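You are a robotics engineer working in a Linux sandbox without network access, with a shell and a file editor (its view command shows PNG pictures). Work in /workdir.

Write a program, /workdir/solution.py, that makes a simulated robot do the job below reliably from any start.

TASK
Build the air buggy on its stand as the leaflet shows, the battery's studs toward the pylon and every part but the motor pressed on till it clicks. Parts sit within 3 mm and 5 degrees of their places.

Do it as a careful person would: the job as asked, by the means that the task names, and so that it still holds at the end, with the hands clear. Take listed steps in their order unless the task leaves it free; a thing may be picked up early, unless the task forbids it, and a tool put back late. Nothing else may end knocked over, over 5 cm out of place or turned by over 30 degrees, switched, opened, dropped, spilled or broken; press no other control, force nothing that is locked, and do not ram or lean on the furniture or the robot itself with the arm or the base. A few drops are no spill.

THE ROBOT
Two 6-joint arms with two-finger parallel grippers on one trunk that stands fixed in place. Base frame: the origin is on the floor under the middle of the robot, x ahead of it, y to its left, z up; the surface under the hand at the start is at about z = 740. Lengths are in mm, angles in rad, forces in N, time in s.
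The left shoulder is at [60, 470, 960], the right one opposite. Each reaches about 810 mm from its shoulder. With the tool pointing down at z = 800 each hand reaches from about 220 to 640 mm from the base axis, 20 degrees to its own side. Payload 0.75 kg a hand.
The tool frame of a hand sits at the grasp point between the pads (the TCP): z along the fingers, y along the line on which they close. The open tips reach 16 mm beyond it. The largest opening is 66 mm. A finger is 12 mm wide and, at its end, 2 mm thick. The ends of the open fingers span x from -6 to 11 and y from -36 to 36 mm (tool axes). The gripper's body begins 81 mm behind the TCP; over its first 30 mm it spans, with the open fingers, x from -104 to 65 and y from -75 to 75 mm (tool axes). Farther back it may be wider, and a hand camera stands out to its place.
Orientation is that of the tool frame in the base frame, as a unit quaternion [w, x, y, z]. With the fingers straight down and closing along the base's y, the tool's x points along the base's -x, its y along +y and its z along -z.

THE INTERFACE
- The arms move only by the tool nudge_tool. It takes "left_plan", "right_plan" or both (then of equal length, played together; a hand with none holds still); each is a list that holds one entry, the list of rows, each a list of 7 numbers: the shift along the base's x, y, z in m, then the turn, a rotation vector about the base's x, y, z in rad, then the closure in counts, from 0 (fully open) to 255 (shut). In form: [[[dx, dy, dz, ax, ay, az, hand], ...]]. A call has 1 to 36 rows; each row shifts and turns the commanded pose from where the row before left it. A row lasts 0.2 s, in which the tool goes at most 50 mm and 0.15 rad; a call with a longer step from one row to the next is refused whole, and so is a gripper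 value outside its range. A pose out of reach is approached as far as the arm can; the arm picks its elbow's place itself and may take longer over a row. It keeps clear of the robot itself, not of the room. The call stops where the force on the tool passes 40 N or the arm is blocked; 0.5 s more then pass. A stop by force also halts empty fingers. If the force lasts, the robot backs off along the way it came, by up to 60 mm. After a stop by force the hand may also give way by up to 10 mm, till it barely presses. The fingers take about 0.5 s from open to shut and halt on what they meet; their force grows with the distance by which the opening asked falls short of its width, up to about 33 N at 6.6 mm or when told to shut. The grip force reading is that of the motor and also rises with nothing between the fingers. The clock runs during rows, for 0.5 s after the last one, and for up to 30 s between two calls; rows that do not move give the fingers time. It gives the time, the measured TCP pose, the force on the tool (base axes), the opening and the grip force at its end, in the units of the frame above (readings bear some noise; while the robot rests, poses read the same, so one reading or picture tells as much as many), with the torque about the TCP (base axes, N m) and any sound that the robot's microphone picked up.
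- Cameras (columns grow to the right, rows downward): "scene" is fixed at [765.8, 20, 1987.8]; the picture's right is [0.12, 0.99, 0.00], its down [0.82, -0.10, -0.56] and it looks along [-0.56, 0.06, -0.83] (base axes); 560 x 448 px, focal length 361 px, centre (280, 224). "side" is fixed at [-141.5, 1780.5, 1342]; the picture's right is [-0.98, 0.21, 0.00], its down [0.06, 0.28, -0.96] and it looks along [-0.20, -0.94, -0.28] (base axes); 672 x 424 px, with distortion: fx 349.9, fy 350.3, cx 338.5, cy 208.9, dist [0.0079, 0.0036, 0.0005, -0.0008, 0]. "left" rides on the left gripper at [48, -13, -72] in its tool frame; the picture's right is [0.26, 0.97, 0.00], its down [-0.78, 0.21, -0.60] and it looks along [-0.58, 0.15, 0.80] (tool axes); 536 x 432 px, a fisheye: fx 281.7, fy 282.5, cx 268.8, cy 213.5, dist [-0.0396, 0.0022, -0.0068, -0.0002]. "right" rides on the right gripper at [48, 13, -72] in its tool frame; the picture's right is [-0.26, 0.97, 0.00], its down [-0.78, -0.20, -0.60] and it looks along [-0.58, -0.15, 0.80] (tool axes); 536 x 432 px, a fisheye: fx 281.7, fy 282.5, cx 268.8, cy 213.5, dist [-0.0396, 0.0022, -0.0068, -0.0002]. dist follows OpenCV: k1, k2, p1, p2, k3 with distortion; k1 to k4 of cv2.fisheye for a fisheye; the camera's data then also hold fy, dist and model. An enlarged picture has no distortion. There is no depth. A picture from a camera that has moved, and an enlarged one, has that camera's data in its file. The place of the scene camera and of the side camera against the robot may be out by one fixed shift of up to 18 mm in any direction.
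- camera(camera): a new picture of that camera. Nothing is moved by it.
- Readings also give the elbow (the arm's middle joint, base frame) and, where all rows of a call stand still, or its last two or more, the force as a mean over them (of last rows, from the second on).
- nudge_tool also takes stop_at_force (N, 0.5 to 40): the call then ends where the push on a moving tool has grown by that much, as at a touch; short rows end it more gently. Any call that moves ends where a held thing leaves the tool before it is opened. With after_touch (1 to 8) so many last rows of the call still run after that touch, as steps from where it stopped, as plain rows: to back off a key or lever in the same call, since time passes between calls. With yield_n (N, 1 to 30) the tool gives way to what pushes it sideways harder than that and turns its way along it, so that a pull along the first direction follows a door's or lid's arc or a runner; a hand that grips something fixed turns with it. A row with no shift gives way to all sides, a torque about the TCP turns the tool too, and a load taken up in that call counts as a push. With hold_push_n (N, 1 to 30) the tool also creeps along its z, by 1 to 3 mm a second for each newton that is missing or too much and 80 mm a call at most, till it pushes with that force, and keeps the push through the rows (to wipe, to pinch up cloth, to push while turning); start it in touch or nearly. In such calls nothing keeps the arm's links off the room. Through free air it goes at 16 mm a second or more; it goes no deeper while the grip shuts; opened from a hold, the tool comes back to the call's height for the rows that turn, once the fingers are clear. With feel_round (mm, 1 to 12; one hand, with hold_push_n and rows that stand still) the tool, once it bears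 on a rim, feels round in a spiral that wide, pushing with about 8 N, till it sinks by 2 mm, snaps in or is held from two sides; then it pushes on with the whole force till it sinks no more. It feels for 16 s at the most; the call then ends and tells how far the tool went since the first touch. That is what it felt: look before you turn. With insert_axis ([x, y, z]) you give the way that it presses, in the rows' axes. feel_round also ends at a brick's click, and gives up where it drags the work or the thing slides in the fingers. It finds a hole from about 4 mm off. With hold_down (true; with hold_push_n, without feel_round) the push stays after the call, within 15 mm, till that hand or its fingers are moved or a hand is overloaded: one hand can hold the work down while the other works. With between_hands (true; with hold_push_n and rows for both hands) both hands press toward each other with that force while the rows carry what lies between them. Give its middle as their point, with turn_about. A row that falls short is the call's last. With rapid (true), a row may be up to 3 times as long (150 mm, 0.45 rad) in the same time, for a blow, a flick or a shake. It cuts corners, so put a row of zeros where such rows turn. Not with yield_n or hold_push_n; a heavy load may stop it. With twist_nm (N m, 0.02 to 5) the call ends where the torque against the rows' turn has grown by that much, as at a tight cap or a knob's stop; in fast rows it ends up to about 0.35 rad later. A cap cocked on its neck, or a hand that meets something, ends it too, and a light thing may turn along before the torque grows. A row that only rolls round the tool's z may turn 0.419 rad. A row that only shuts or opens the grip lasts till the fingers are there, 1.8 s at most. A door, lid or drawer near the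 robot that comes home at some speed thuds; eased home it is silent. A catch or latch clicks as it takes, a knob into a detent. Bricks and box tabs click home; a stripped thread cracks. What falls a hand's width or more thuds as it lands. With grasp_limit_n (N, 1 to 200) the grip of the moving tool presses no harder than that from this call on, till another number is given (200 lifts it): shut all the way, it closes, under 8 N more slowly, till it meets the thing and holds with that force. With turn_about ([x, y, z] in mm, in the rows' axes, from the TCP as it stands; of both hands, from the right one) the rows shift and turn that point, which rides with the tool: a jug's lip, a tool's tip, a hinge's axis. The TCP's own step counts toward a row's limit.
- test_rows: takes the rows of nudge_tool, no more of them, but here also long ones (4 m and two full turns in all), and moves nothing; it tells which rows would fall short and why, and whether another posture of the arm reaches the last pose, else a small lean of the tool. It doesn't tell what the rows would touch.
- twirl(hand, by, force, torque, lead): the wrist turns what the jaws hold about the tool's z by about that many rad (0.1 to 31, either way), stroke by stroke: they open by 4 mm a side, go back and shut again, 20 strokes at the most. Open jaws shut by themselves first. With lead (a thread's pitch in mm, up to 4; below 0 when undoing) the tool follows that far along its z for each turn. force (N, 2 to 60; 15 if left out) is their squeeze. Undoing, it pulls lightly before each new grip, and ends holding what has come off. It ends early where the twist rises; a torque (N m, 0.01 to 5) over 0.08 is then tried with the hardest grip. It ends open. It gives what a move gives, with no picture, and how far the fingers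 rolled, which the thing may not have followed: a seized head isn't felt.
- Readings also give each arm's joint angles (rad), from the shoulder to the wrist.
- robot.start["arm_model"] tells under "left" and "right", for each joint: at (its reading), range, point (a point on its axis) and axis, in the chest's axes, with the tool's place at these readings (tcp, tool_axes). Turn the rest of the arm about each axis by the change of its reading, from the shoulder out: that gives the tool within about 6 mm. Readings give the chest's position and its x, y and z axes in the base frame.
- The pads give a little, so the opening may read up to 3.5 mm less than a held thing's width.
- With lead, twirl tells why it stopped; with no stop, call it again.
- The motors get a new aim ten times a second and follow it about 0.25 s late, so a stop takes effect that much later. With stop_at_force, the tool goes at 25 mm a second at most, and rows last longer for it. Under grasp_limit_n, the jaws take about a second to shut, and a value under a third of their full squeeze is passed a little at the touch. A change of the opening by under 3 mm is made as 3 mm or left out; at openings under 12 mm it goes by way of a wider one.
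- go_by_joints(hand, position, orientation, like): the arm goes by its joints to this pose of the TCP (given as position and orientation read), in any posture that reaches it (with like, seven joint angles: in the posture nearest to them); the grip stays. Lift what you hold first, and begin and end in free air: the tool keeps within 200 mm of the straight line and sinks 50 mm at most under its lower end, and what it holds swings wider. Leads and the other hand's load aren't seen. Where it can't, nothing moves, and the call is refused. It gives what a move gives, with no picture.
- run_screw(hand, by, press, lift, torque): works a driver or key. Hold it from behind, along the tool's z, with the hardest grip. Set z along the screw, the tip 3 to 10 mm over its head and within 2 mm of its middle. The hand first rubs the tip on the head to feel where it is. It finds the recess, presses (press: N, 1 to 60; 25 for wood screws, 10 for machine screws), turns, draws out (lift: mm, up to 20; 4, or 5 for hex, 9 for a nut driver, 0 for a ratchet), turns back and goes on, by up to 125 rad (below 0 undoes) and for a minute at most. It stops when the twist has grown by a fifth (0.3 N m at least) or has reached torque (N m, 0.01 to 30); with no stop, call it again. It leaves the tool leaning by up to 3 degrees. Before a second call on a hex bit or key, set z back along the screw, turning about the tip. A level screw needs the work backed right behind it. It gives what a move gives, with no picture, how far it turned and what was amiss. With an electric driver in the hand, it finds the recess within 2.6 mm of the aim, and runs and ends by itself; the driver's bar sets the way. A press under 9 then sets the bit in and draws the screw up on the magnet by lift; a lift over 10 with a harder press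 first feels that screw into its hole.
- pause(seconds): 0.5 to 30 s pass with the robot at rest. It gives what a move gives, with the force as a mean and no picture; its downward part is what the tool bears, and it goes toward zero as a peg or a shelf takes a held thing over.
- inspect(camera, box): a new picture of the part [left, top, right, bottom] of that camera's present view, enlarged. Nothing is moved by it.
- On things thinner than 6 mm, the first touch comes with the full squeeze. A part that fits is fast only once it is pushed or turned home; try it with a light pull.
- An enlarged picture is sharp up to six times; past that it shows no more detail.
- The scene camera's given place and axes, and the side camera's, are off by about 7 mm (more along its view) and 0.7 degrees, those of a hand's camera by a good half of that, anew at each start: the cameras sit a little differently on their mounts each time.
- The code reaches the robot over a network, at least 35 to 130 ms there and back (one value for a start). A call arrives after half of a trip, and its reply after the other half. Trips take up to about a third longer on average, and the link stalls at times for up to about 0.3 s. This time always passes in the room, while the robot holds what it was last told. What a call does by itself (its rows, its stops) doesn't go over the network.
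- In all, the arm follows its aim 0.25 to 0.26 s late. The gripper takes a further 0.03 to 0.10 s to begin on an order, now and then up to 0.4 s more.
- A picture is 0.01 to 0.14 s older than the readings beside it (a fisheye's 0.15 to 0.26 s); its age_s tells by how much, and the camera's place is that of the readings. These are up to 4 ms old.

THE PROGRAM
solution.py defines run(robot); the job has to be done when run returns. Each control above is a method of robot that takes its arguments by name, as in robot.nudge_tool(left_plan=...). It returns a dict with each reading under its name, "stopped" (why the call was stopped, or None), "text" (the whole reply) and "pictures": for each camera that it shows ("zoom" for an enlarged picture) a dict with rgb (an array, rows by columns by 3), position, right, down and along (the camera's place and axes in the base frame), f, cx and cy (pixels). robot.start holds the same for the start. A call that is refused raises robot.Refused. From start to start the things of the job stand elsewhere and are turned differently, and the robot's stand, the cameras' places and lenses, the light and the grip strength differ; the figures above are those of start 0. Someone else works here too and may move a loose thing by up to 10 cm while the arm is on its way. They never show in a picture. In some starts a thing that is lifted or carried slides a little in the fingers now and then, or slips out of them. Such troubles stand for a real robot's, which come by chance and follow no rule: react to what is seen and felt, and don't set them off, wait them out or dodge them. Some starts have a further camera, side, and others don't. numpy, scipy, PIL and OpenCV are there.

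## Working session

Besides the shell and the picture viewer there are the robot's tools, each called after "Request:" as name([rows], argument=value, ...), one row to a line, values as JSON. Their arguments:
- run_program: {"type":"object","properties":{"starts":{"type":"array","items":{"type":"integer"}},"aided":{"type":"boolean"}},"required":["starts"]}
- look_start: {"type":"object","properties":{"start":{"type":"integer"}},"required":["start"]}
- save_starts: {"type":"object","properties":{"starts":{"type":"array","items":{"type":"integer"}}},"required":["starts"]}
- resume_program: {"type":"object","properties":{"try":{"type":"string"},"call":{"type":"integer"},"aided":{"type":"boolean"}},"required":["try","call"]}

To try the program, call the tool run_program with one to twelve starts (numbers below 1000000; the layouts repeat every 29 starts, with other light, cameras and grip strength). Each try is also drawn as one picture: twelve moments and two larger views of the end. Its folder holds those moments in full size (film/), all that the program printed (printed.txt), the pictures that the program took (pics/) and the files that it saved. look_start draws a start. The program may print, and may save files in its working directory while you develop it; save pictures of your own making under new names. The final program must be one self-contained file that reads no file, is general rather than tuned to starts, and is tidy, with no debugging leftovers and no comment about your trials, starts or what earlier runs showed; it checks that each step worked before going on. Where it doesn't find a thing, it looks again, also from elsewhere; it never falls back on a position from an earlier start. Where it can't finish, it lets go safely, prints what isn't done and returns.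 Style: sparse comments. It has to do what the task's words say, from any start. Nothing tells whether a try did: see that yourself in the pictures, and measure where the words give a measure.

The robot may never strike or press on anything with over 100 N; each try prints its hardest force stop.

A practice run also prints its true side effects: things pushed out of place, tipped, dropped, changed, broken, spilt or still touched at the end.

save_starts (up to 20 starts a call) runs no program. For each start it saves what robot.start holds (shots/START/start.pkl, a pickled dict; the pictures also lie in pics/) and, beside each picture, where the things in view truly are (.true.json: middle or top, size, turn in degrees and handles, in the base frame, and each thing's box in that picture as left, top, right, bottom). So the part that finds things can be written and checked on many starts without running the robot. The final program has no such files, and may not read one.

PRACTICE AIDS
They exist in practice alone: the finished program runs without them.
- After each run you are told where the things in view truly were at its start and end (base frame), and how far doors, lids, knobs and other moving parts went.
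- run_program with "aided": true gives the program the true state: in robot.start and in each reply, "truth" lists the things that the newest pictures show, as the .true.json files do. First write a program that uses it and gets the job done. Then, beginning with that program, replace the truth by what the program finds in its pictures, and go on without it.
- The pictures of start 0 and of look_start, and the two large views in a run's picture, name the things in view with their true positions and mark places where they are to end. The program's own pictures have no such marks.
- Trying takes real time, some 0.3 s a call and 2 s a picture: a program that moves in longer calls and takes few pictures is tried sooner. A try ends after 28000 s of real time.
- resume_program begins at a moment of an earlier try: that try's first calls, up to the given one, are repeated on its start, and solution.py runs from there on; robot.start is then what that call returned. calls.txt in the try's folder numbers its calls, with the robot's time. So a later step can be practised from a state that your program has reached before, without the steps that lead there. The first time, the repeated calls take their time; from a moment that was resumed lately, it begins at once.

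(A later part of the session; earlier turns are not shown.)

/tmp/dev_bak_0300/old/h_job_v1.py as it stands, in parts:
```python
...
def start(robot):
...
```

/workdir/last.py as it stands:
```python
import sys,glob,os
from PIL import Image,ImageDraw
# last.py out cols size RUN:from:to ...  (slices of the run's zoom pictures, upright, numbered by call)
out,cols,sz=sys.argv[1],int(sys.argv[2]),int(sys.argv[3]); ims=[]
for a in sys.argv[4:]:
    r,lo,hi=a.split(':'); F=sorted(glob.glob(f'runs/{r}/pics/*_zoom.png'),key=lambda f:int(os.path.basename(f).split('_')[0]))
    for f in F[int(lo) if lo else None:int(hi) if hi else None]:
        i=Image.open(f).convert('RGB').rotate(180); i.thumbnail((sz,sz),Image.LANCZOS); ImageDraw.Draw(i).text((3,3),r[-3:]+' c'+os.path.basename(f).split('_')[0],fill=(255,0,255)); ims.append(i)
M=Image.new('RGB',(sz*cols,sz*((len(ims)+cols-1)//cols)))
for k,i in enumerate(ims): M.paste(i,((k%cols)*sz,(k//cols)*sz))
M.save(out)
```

View /workdir/pics/early_211.png

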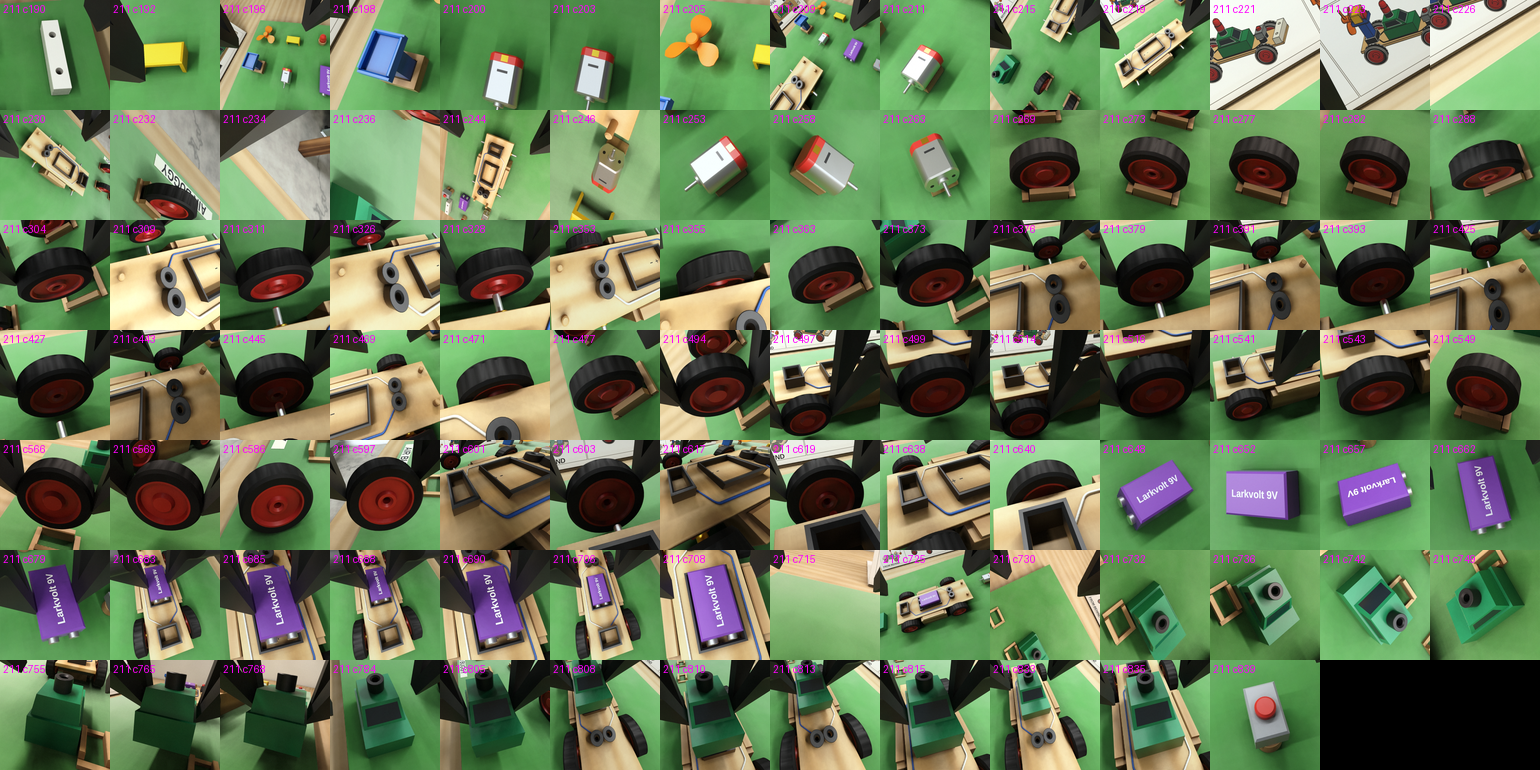

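```bash
cd /workdir; for s in 160 162 148 159; do python last.py pics/all_$s.png 17 92 060_start$s:42:; done
```

```text
(no output)
```

View /workdir/pics/all_160.png

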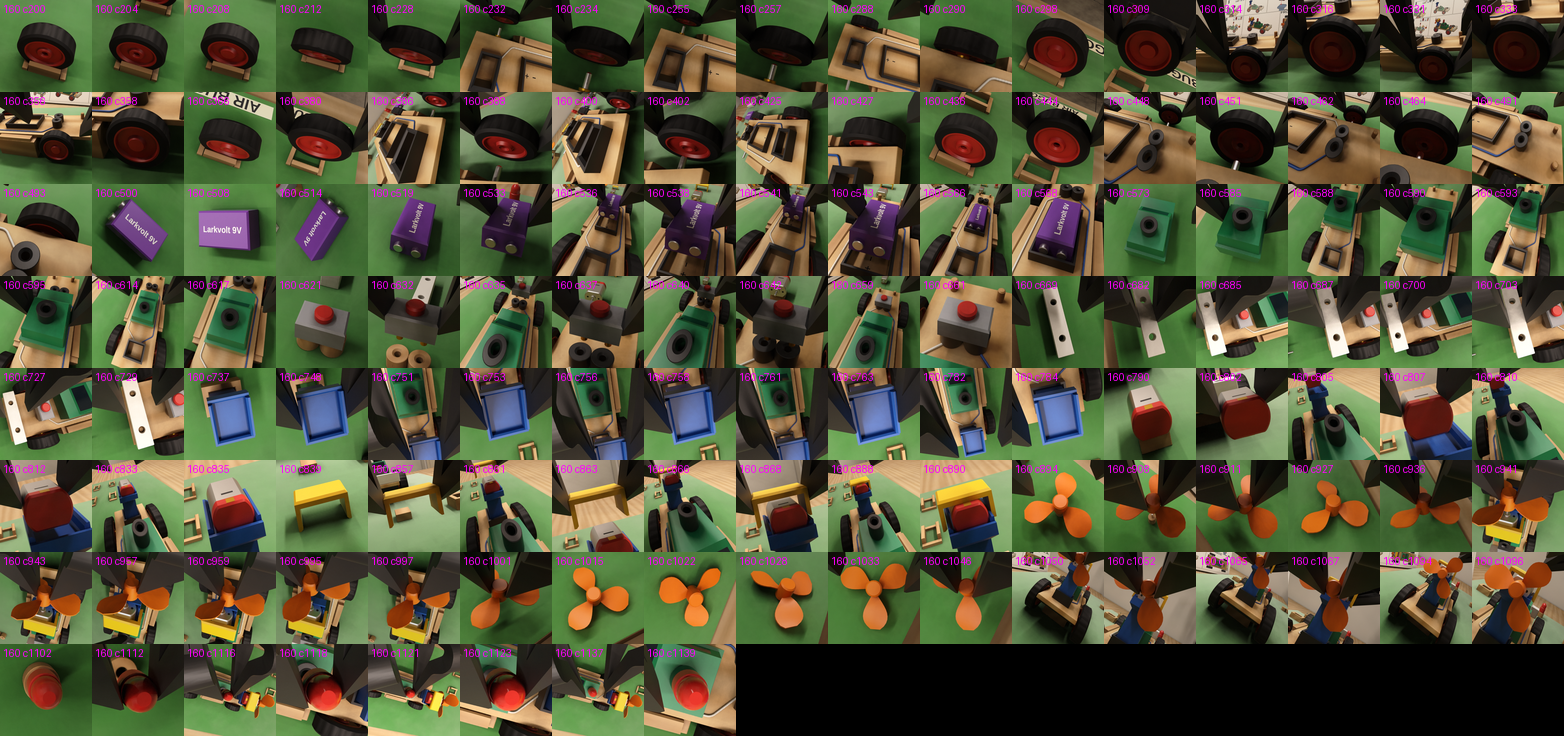

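View /workdir/pics/all_162.png

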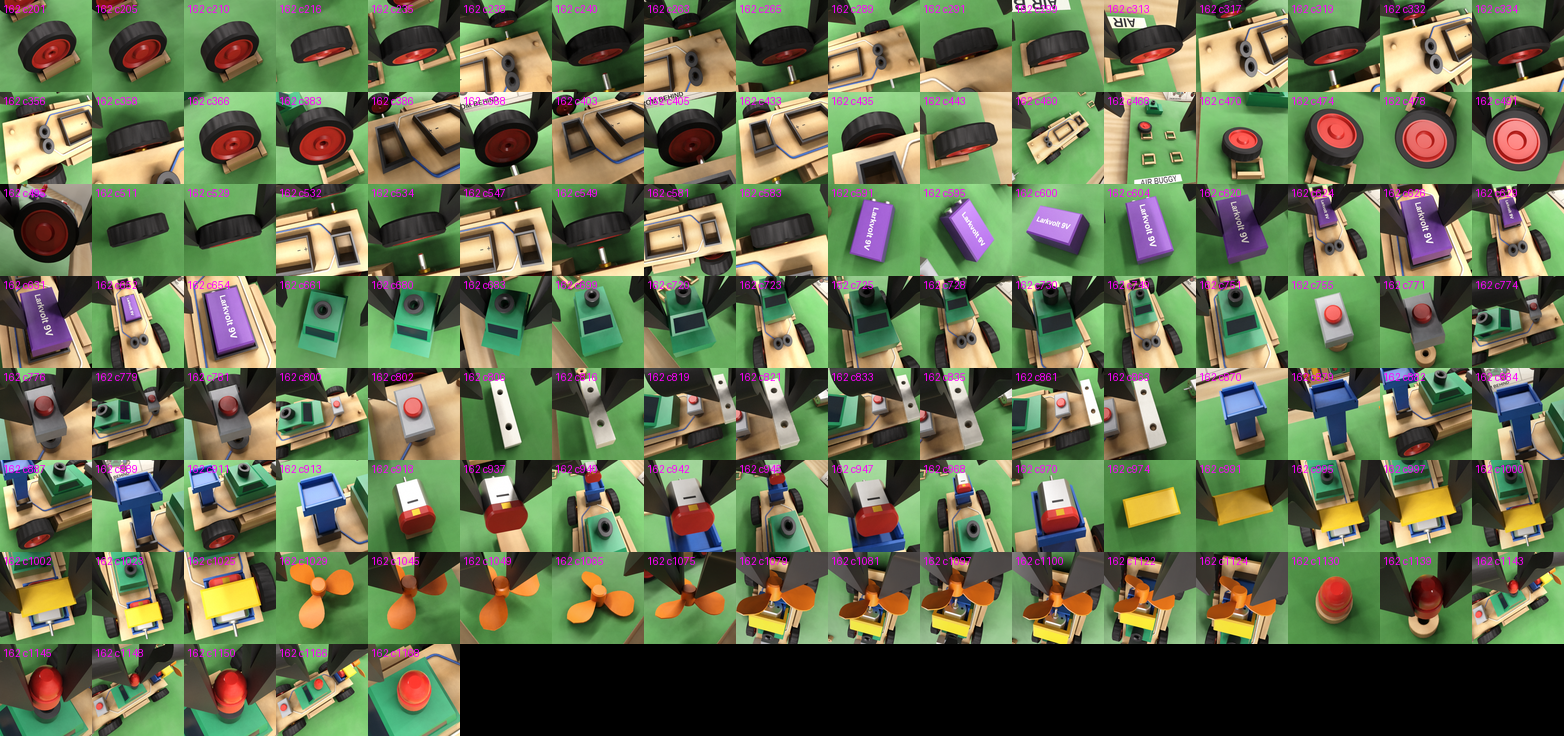

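View /workdir/pics/all_148.png

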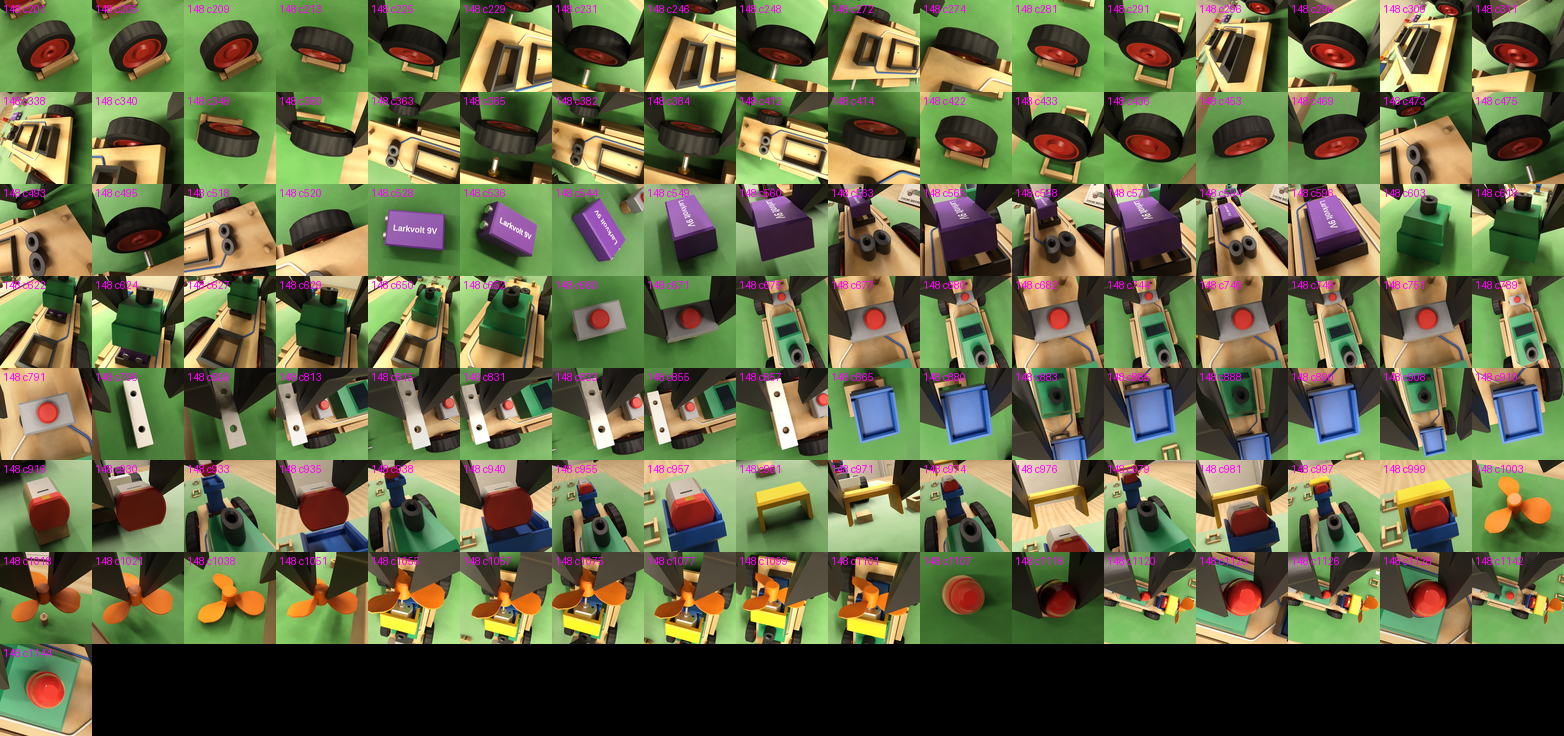

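View /workdir/pics/all_159.png

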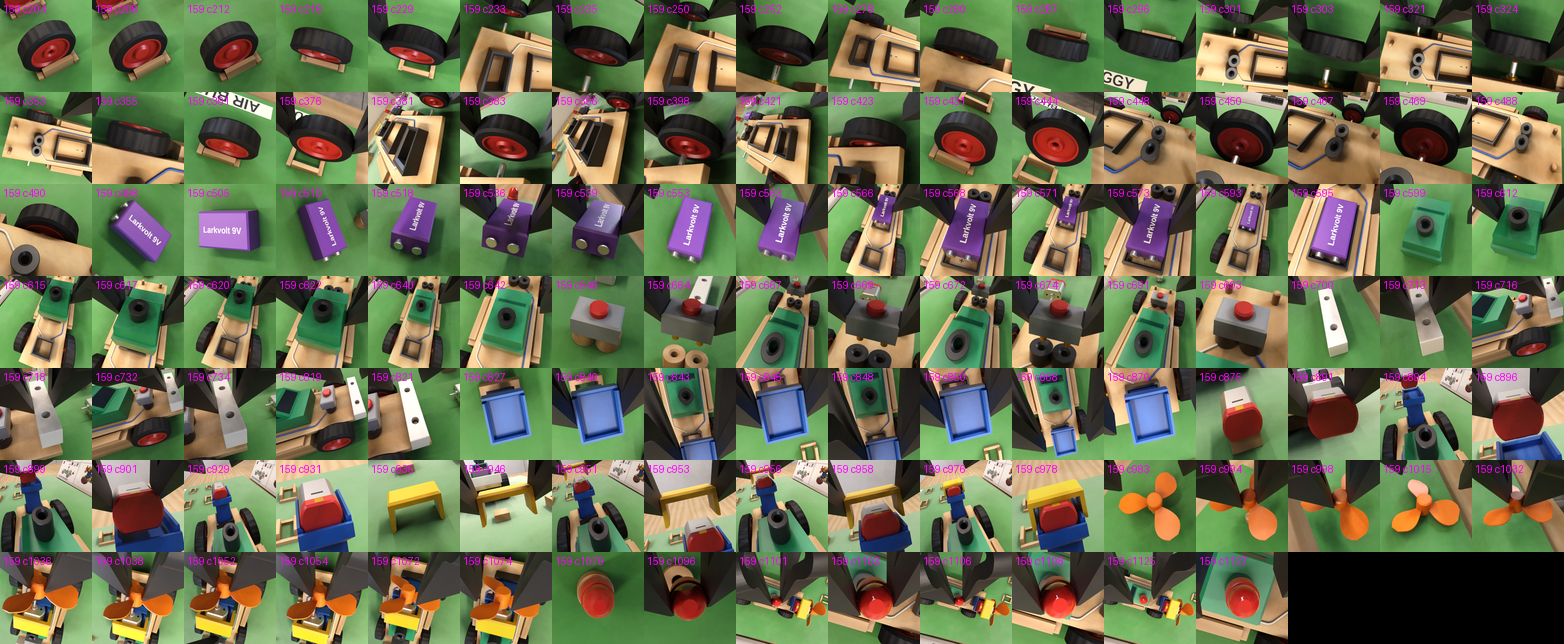

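```bash
cd /workdir; python last.py pics/w162.png 4 380 060_start162:66:70; sed -n 405,440p runs/060_start162/calls.txt | tr '\n' ';'
```

```text
405 849.7 s nudge_tool;406 851.0 s nudge_tool;407 853.6 s nudge_tool;408 855.7 s nudge_tool;409 856.5 s go_by_joints;410 857.3 s go_by_joints;411 858.2 s nudge_tool;412 859.2 s nudge_tool;413 861.2 s nudge_tool;414 866.4 s nudge_tool;415 867.2 s nudge_tool;416 868.0 s nudge_tool;417 868.0 s inspect;418 876.6 s nudge_tool;419 877.6 s nudge_tool;420 879.1 s nudge_tool;421 885.2 s nudge_tool;422 885.9 s nudge_tool;423 886.7 s nudge_tool;424 886.8 s inspect;425 887.6 s nudge_tool;426 887.7 s inspect;427 890.7 s nudge_tool;428 891.4 s nudge_tool;429 892.2 s nudge_tool;430 892.3 s inspect;431 917.9 s nudge_tool;432 920.0 s nudge_tool;433 920.8 s nudge_tool;434 920.9 s inspect;435 922.4 s nudge_tool;436 924.4 s nudge_tool;437 925.3 s nudge_tool;438 927.5 s nudge_tool;439 928.5 s nudge_tool;440 929.5 s nudge_tool;
```

View /workdir/pics/w162.png

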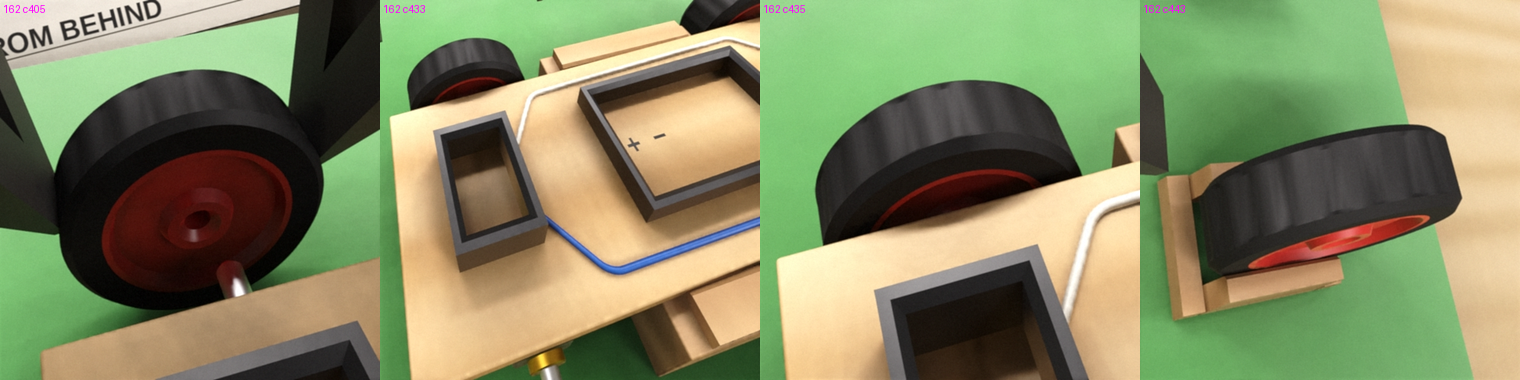

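```bash
cd /workdir; sed -n 394,410p runs/060_start162/calls.txt | tr '\n' ';'; cat > solution.py <<'E'
def run(robot):
    print('stopped:', robot.start['stopped'])
    print([l for l in robot.start['text'].split('\n') if not l.startswith(('chest', 'right_', 'left_joint', 'left_elbow'))])
E
```

```text
394 821.2 s nudge_tool;395 824.9 s nudge_tool;396 826.3 s nudge_tool;397 834.2 s nudge_tool;398 840.6 s nudge_tool;399 841.4 s nudge_tool;400 841.4 s inspect;401 843.0 s nudge_tool;402 845.2 s nudge_tool;403 847.8 s nudge_tool;404 848.7 s nudge_tool;405 849.7 s nudge_tool;406 851.0 s nudge_tool;407 853.6 s nudge_tool;408 855.7 s nudge_tool;409 856.5 s go_by_joints;410 857.3 s go_by_joints;
```

Request:
resume_program(try="060_start162", call=408)

```text
start 162: the program ran to its end; ended at 856 s after 0 calls; force stops 0; side effects: none; picture: runs/061_start162/film.png
truly, at the start (base frame, mm): buggy motor middle [500.0, -280.0, 780.0], turned 0.0 degrees; buggy wheel middle [385.0, 127.0, 786.0], turned -90.0 degrees; buggy wheel middle [385.0, 51.0, 786.0], turned -90.0 degrees; buggy wheel middle [447.0, 127.0, 786.0], turned -90.0 degrees; buggy wheel middle [447.0, 51.0, 786.0], turned -90.0 degrees; motor pylon middle [570.0, -290.0, 791.0], turned -90.0 degrees; motor clamp middle [500.0, -365.0, 773.0], turned -90.0 degrees; buggy propeller middle [570.0, -370.0, 785.0], turned -90.0 degrees; purple block battery middle [425.0, -295.0, 774.0], turned -90.0 degrees; buggy cab middle [550.0, 90.0, 788.0], turned -90.0 degrees; roof beacon middle [435.0, -375.0, 783.0], turned -90.0 degrees; buggy switch middle [365.0, -290.0, 780.0], turned -90.0 degrees; buggy bumper middle [370.0, -365.0, 772.0], turned 0.0 degrees; buggy chassis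 middle [480.0, -131.0, 795.0], turned -90.0 degrees; front right axle middle [448.0, -183.0, 787.0], turned to 0.0 degrees (shut 0.0, open 360.0); air buggy board middle [475.0, -125.0, 768.0], turned -90.0 degrees
truly, at the end (base frame, mm): buggy motor middle [500.0, -280.0, 780.0], turned 0.0 degrees; buggy wheel middle [445.0, -184.0, 787.0], turned -89.0 degrees; buggy wheel middle [518.0, -182.0, 787.0], turned -89.0 degrees; buggy wheel middle [469.0, 131.0, 777.0], turned -28.0 degrees; buggy wheel middle [515.0, -66.0, 787.0], turned -89.0 degrees; motor pylon middle [570.0, -290.0, 791.0], turned -90.0 degrees; motor clamp middle [500.0, -365.0, 773.0], turned -90.0 degrees; buggy propeller middle [570.0, -370.0, 785.0], turned -90.0 degrees; purple block battery middle [425.0, -295.0, 774.0], turned -90.0 degrees; buggy cab middle [550.0, 90.0, 788.0], turned -90.0 degrees; roof beacon middle [435.0, -375.0, 783.0], turned -90.0 degrees; buggy switch middle [365.0, -290.0, 780.0], turned -90.0 degrees; buggy bumper middle [370.0, -365.0, 772.0], turned 0.0 degrees; buggy chassis middle [480.0, -132.0, 795.0], turned -89.0 degrees; air buggy board middle [475.0, -125.0, 768.0], turned -90.0 degrees; front right axle middle [449.0, -184.0, 787.0], turned to -0.2 degrees (shut 0.0, open 360.0)
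truly, parts that move: front right axle turns from 0 (shut) to 360 (open) degrees: 0 at the start, -1.2 to 2.1 on the way, -0.2 at the end
stopped: stopped in row 5 (right hand): the held thing left the tool; the commanded pose is now the measured one
['time_s: 855.7', 'left_position: [227.2, 404.7, 1018.9]', 'left_orientation: [0.008, 0.02, 1.0, 0.01]', 'left_force: [0.5, -0.2, 1.6]', 'left_torque: [0.02, -0.02, 0.02]', 'left_grip_width: 0.0', 'left_grasp_force: 22.8', "right joints allow a turn about the tool's z of: [5.585, -0.524]", 'stopped in row 5 (right hand): the held thing left the tool; the commanded pose is now the measured one']
```

```bash
cd /workdir; cp dev/final_059.txt solution.py; cmp solution.py runs/060_start162/solution.py && cmp solution.py runs/059_start146/solution.py && echo "restored: same file as in both final batches"; for d in runs/059_* runs/060_*; do n=$(grep -c go_by_joints $d/calls.txt); [ $n -gt 2 ] && echo "$d go_by_joints=$n: $(grep go_by_joints $d/calls.txt | tail -n +3 | cut -d' ' -f1 | tr '\n' ' ')"; done
```

```text
restored: same file as in both final batches
runs/059_start128 go_by_joints=4: 384 385 
runs/060_start160 go_by_joints=4: 923 924 
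runs/060_start162 go_by_joints=4: 409 410 
```

```bash
cd /workdir; sed -n 372,392p runs/059_start128/calls.txt | tr '\n' ';'; python last.py pics/all_128.png 17 92 059_start128:42:; python last.py pics/all_182.png 17 92 060_start182:42:; python last.py pics/all_132.png 17 92 059_start132:42:
```

```text
372 722.0 s nudge_tool;373 723.0 s nudge_tool;374 723.9 s nudge_tool;375 724.9 s nudge_tool;376 725.9 s nudge_tool;377 727.0 s nudge_tool;378 728.2 s nudge_tool;379 729.3 s nudge_tool;380 730.7 s nudge_tool;381 732.1 s nudge_tool;382 733.4 s nudge_tool;383 734.8 s nudge_tool;384 735.6 s go_by_joints;385 736.3 s go_by_joints;386 737.3 s nudge_tool;387 739.4 s nudge_tool;388 741.4 s nudge_tool;389 743.8 s nudge_tool;390 744.7 s nudge_tool;391 746.5 s nudge_tool;392 748.7 s nudge_tool;
```

View /workdir/pics/all_128.png

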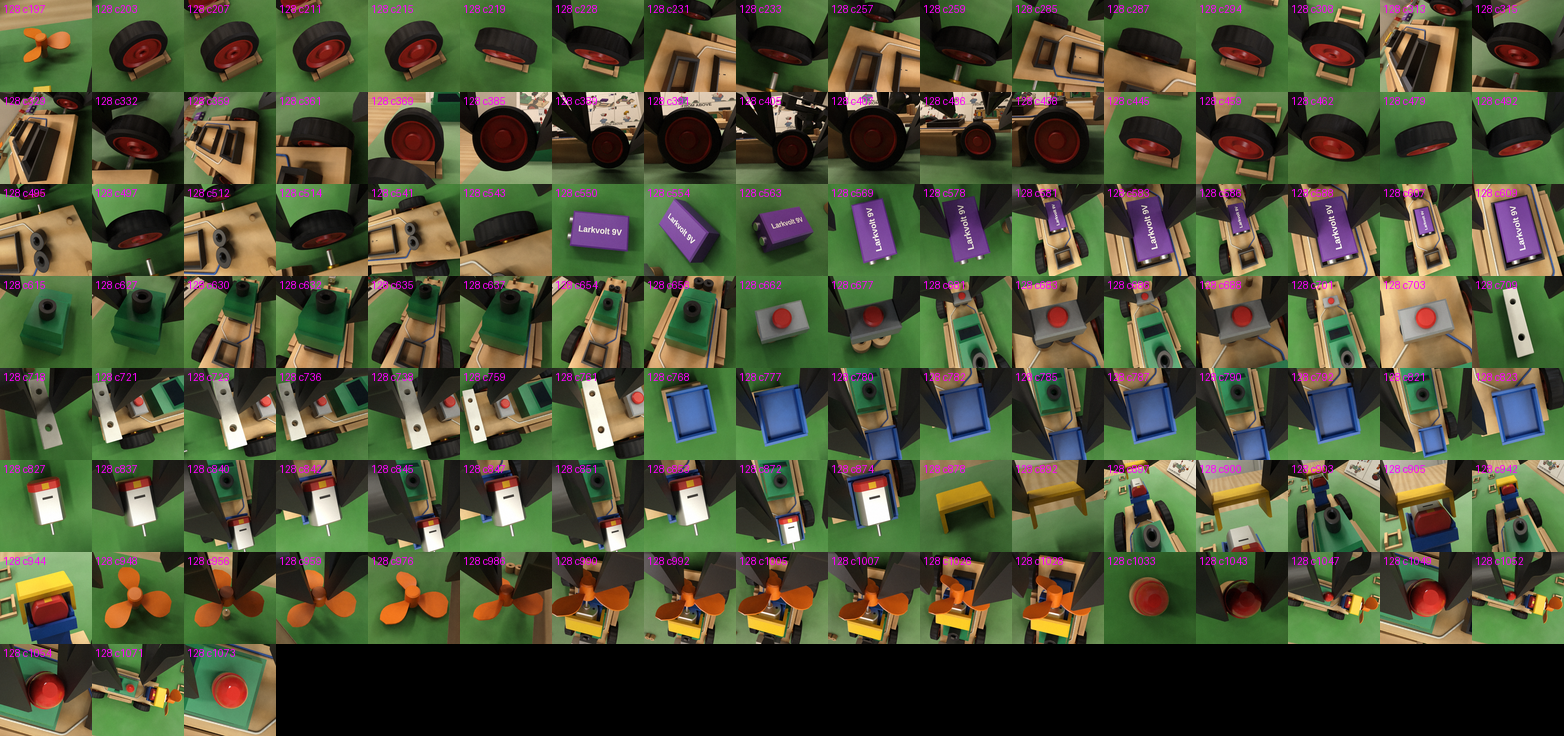

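View /workdir/pics/all_182.png

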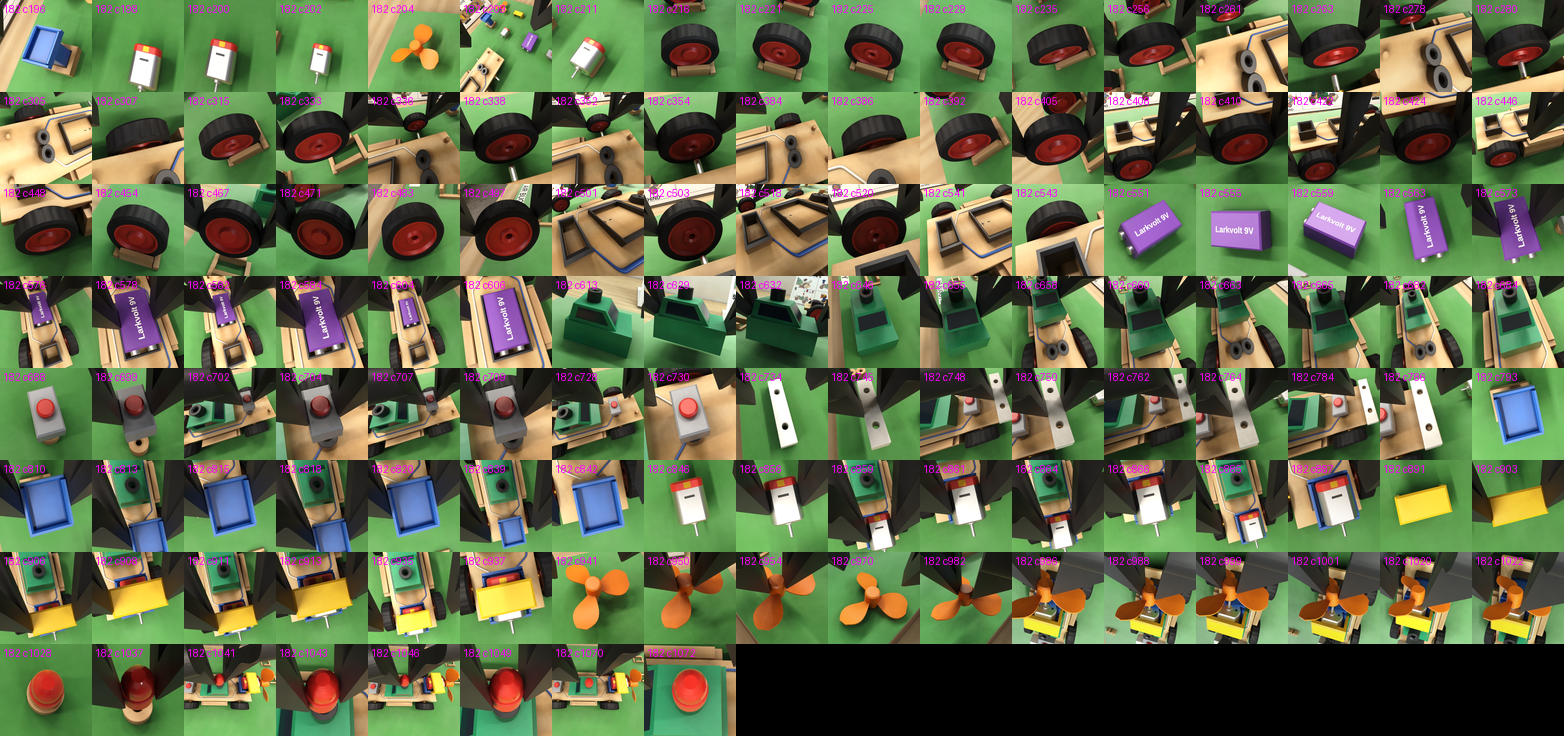

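View /workdir/pics/all_132.png

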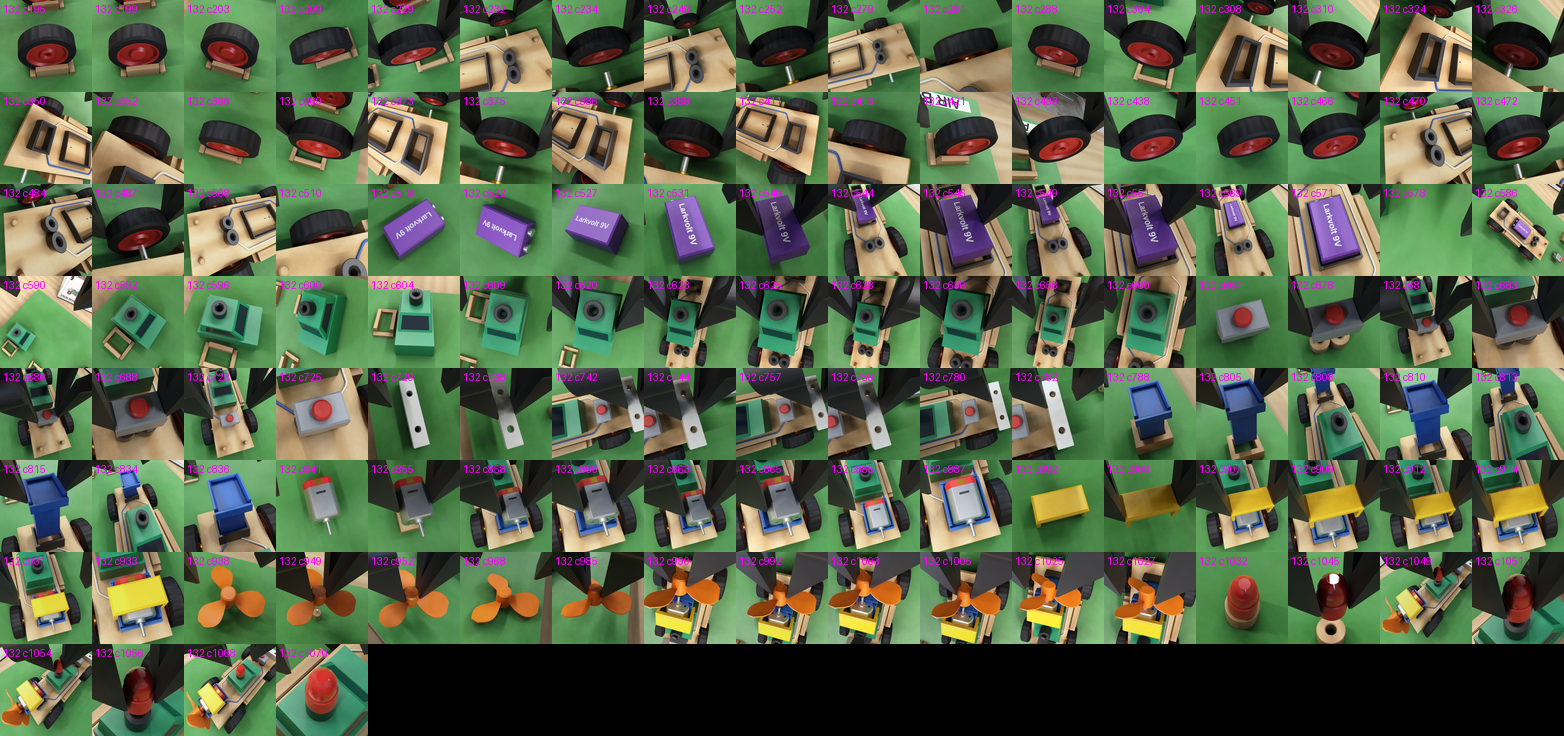

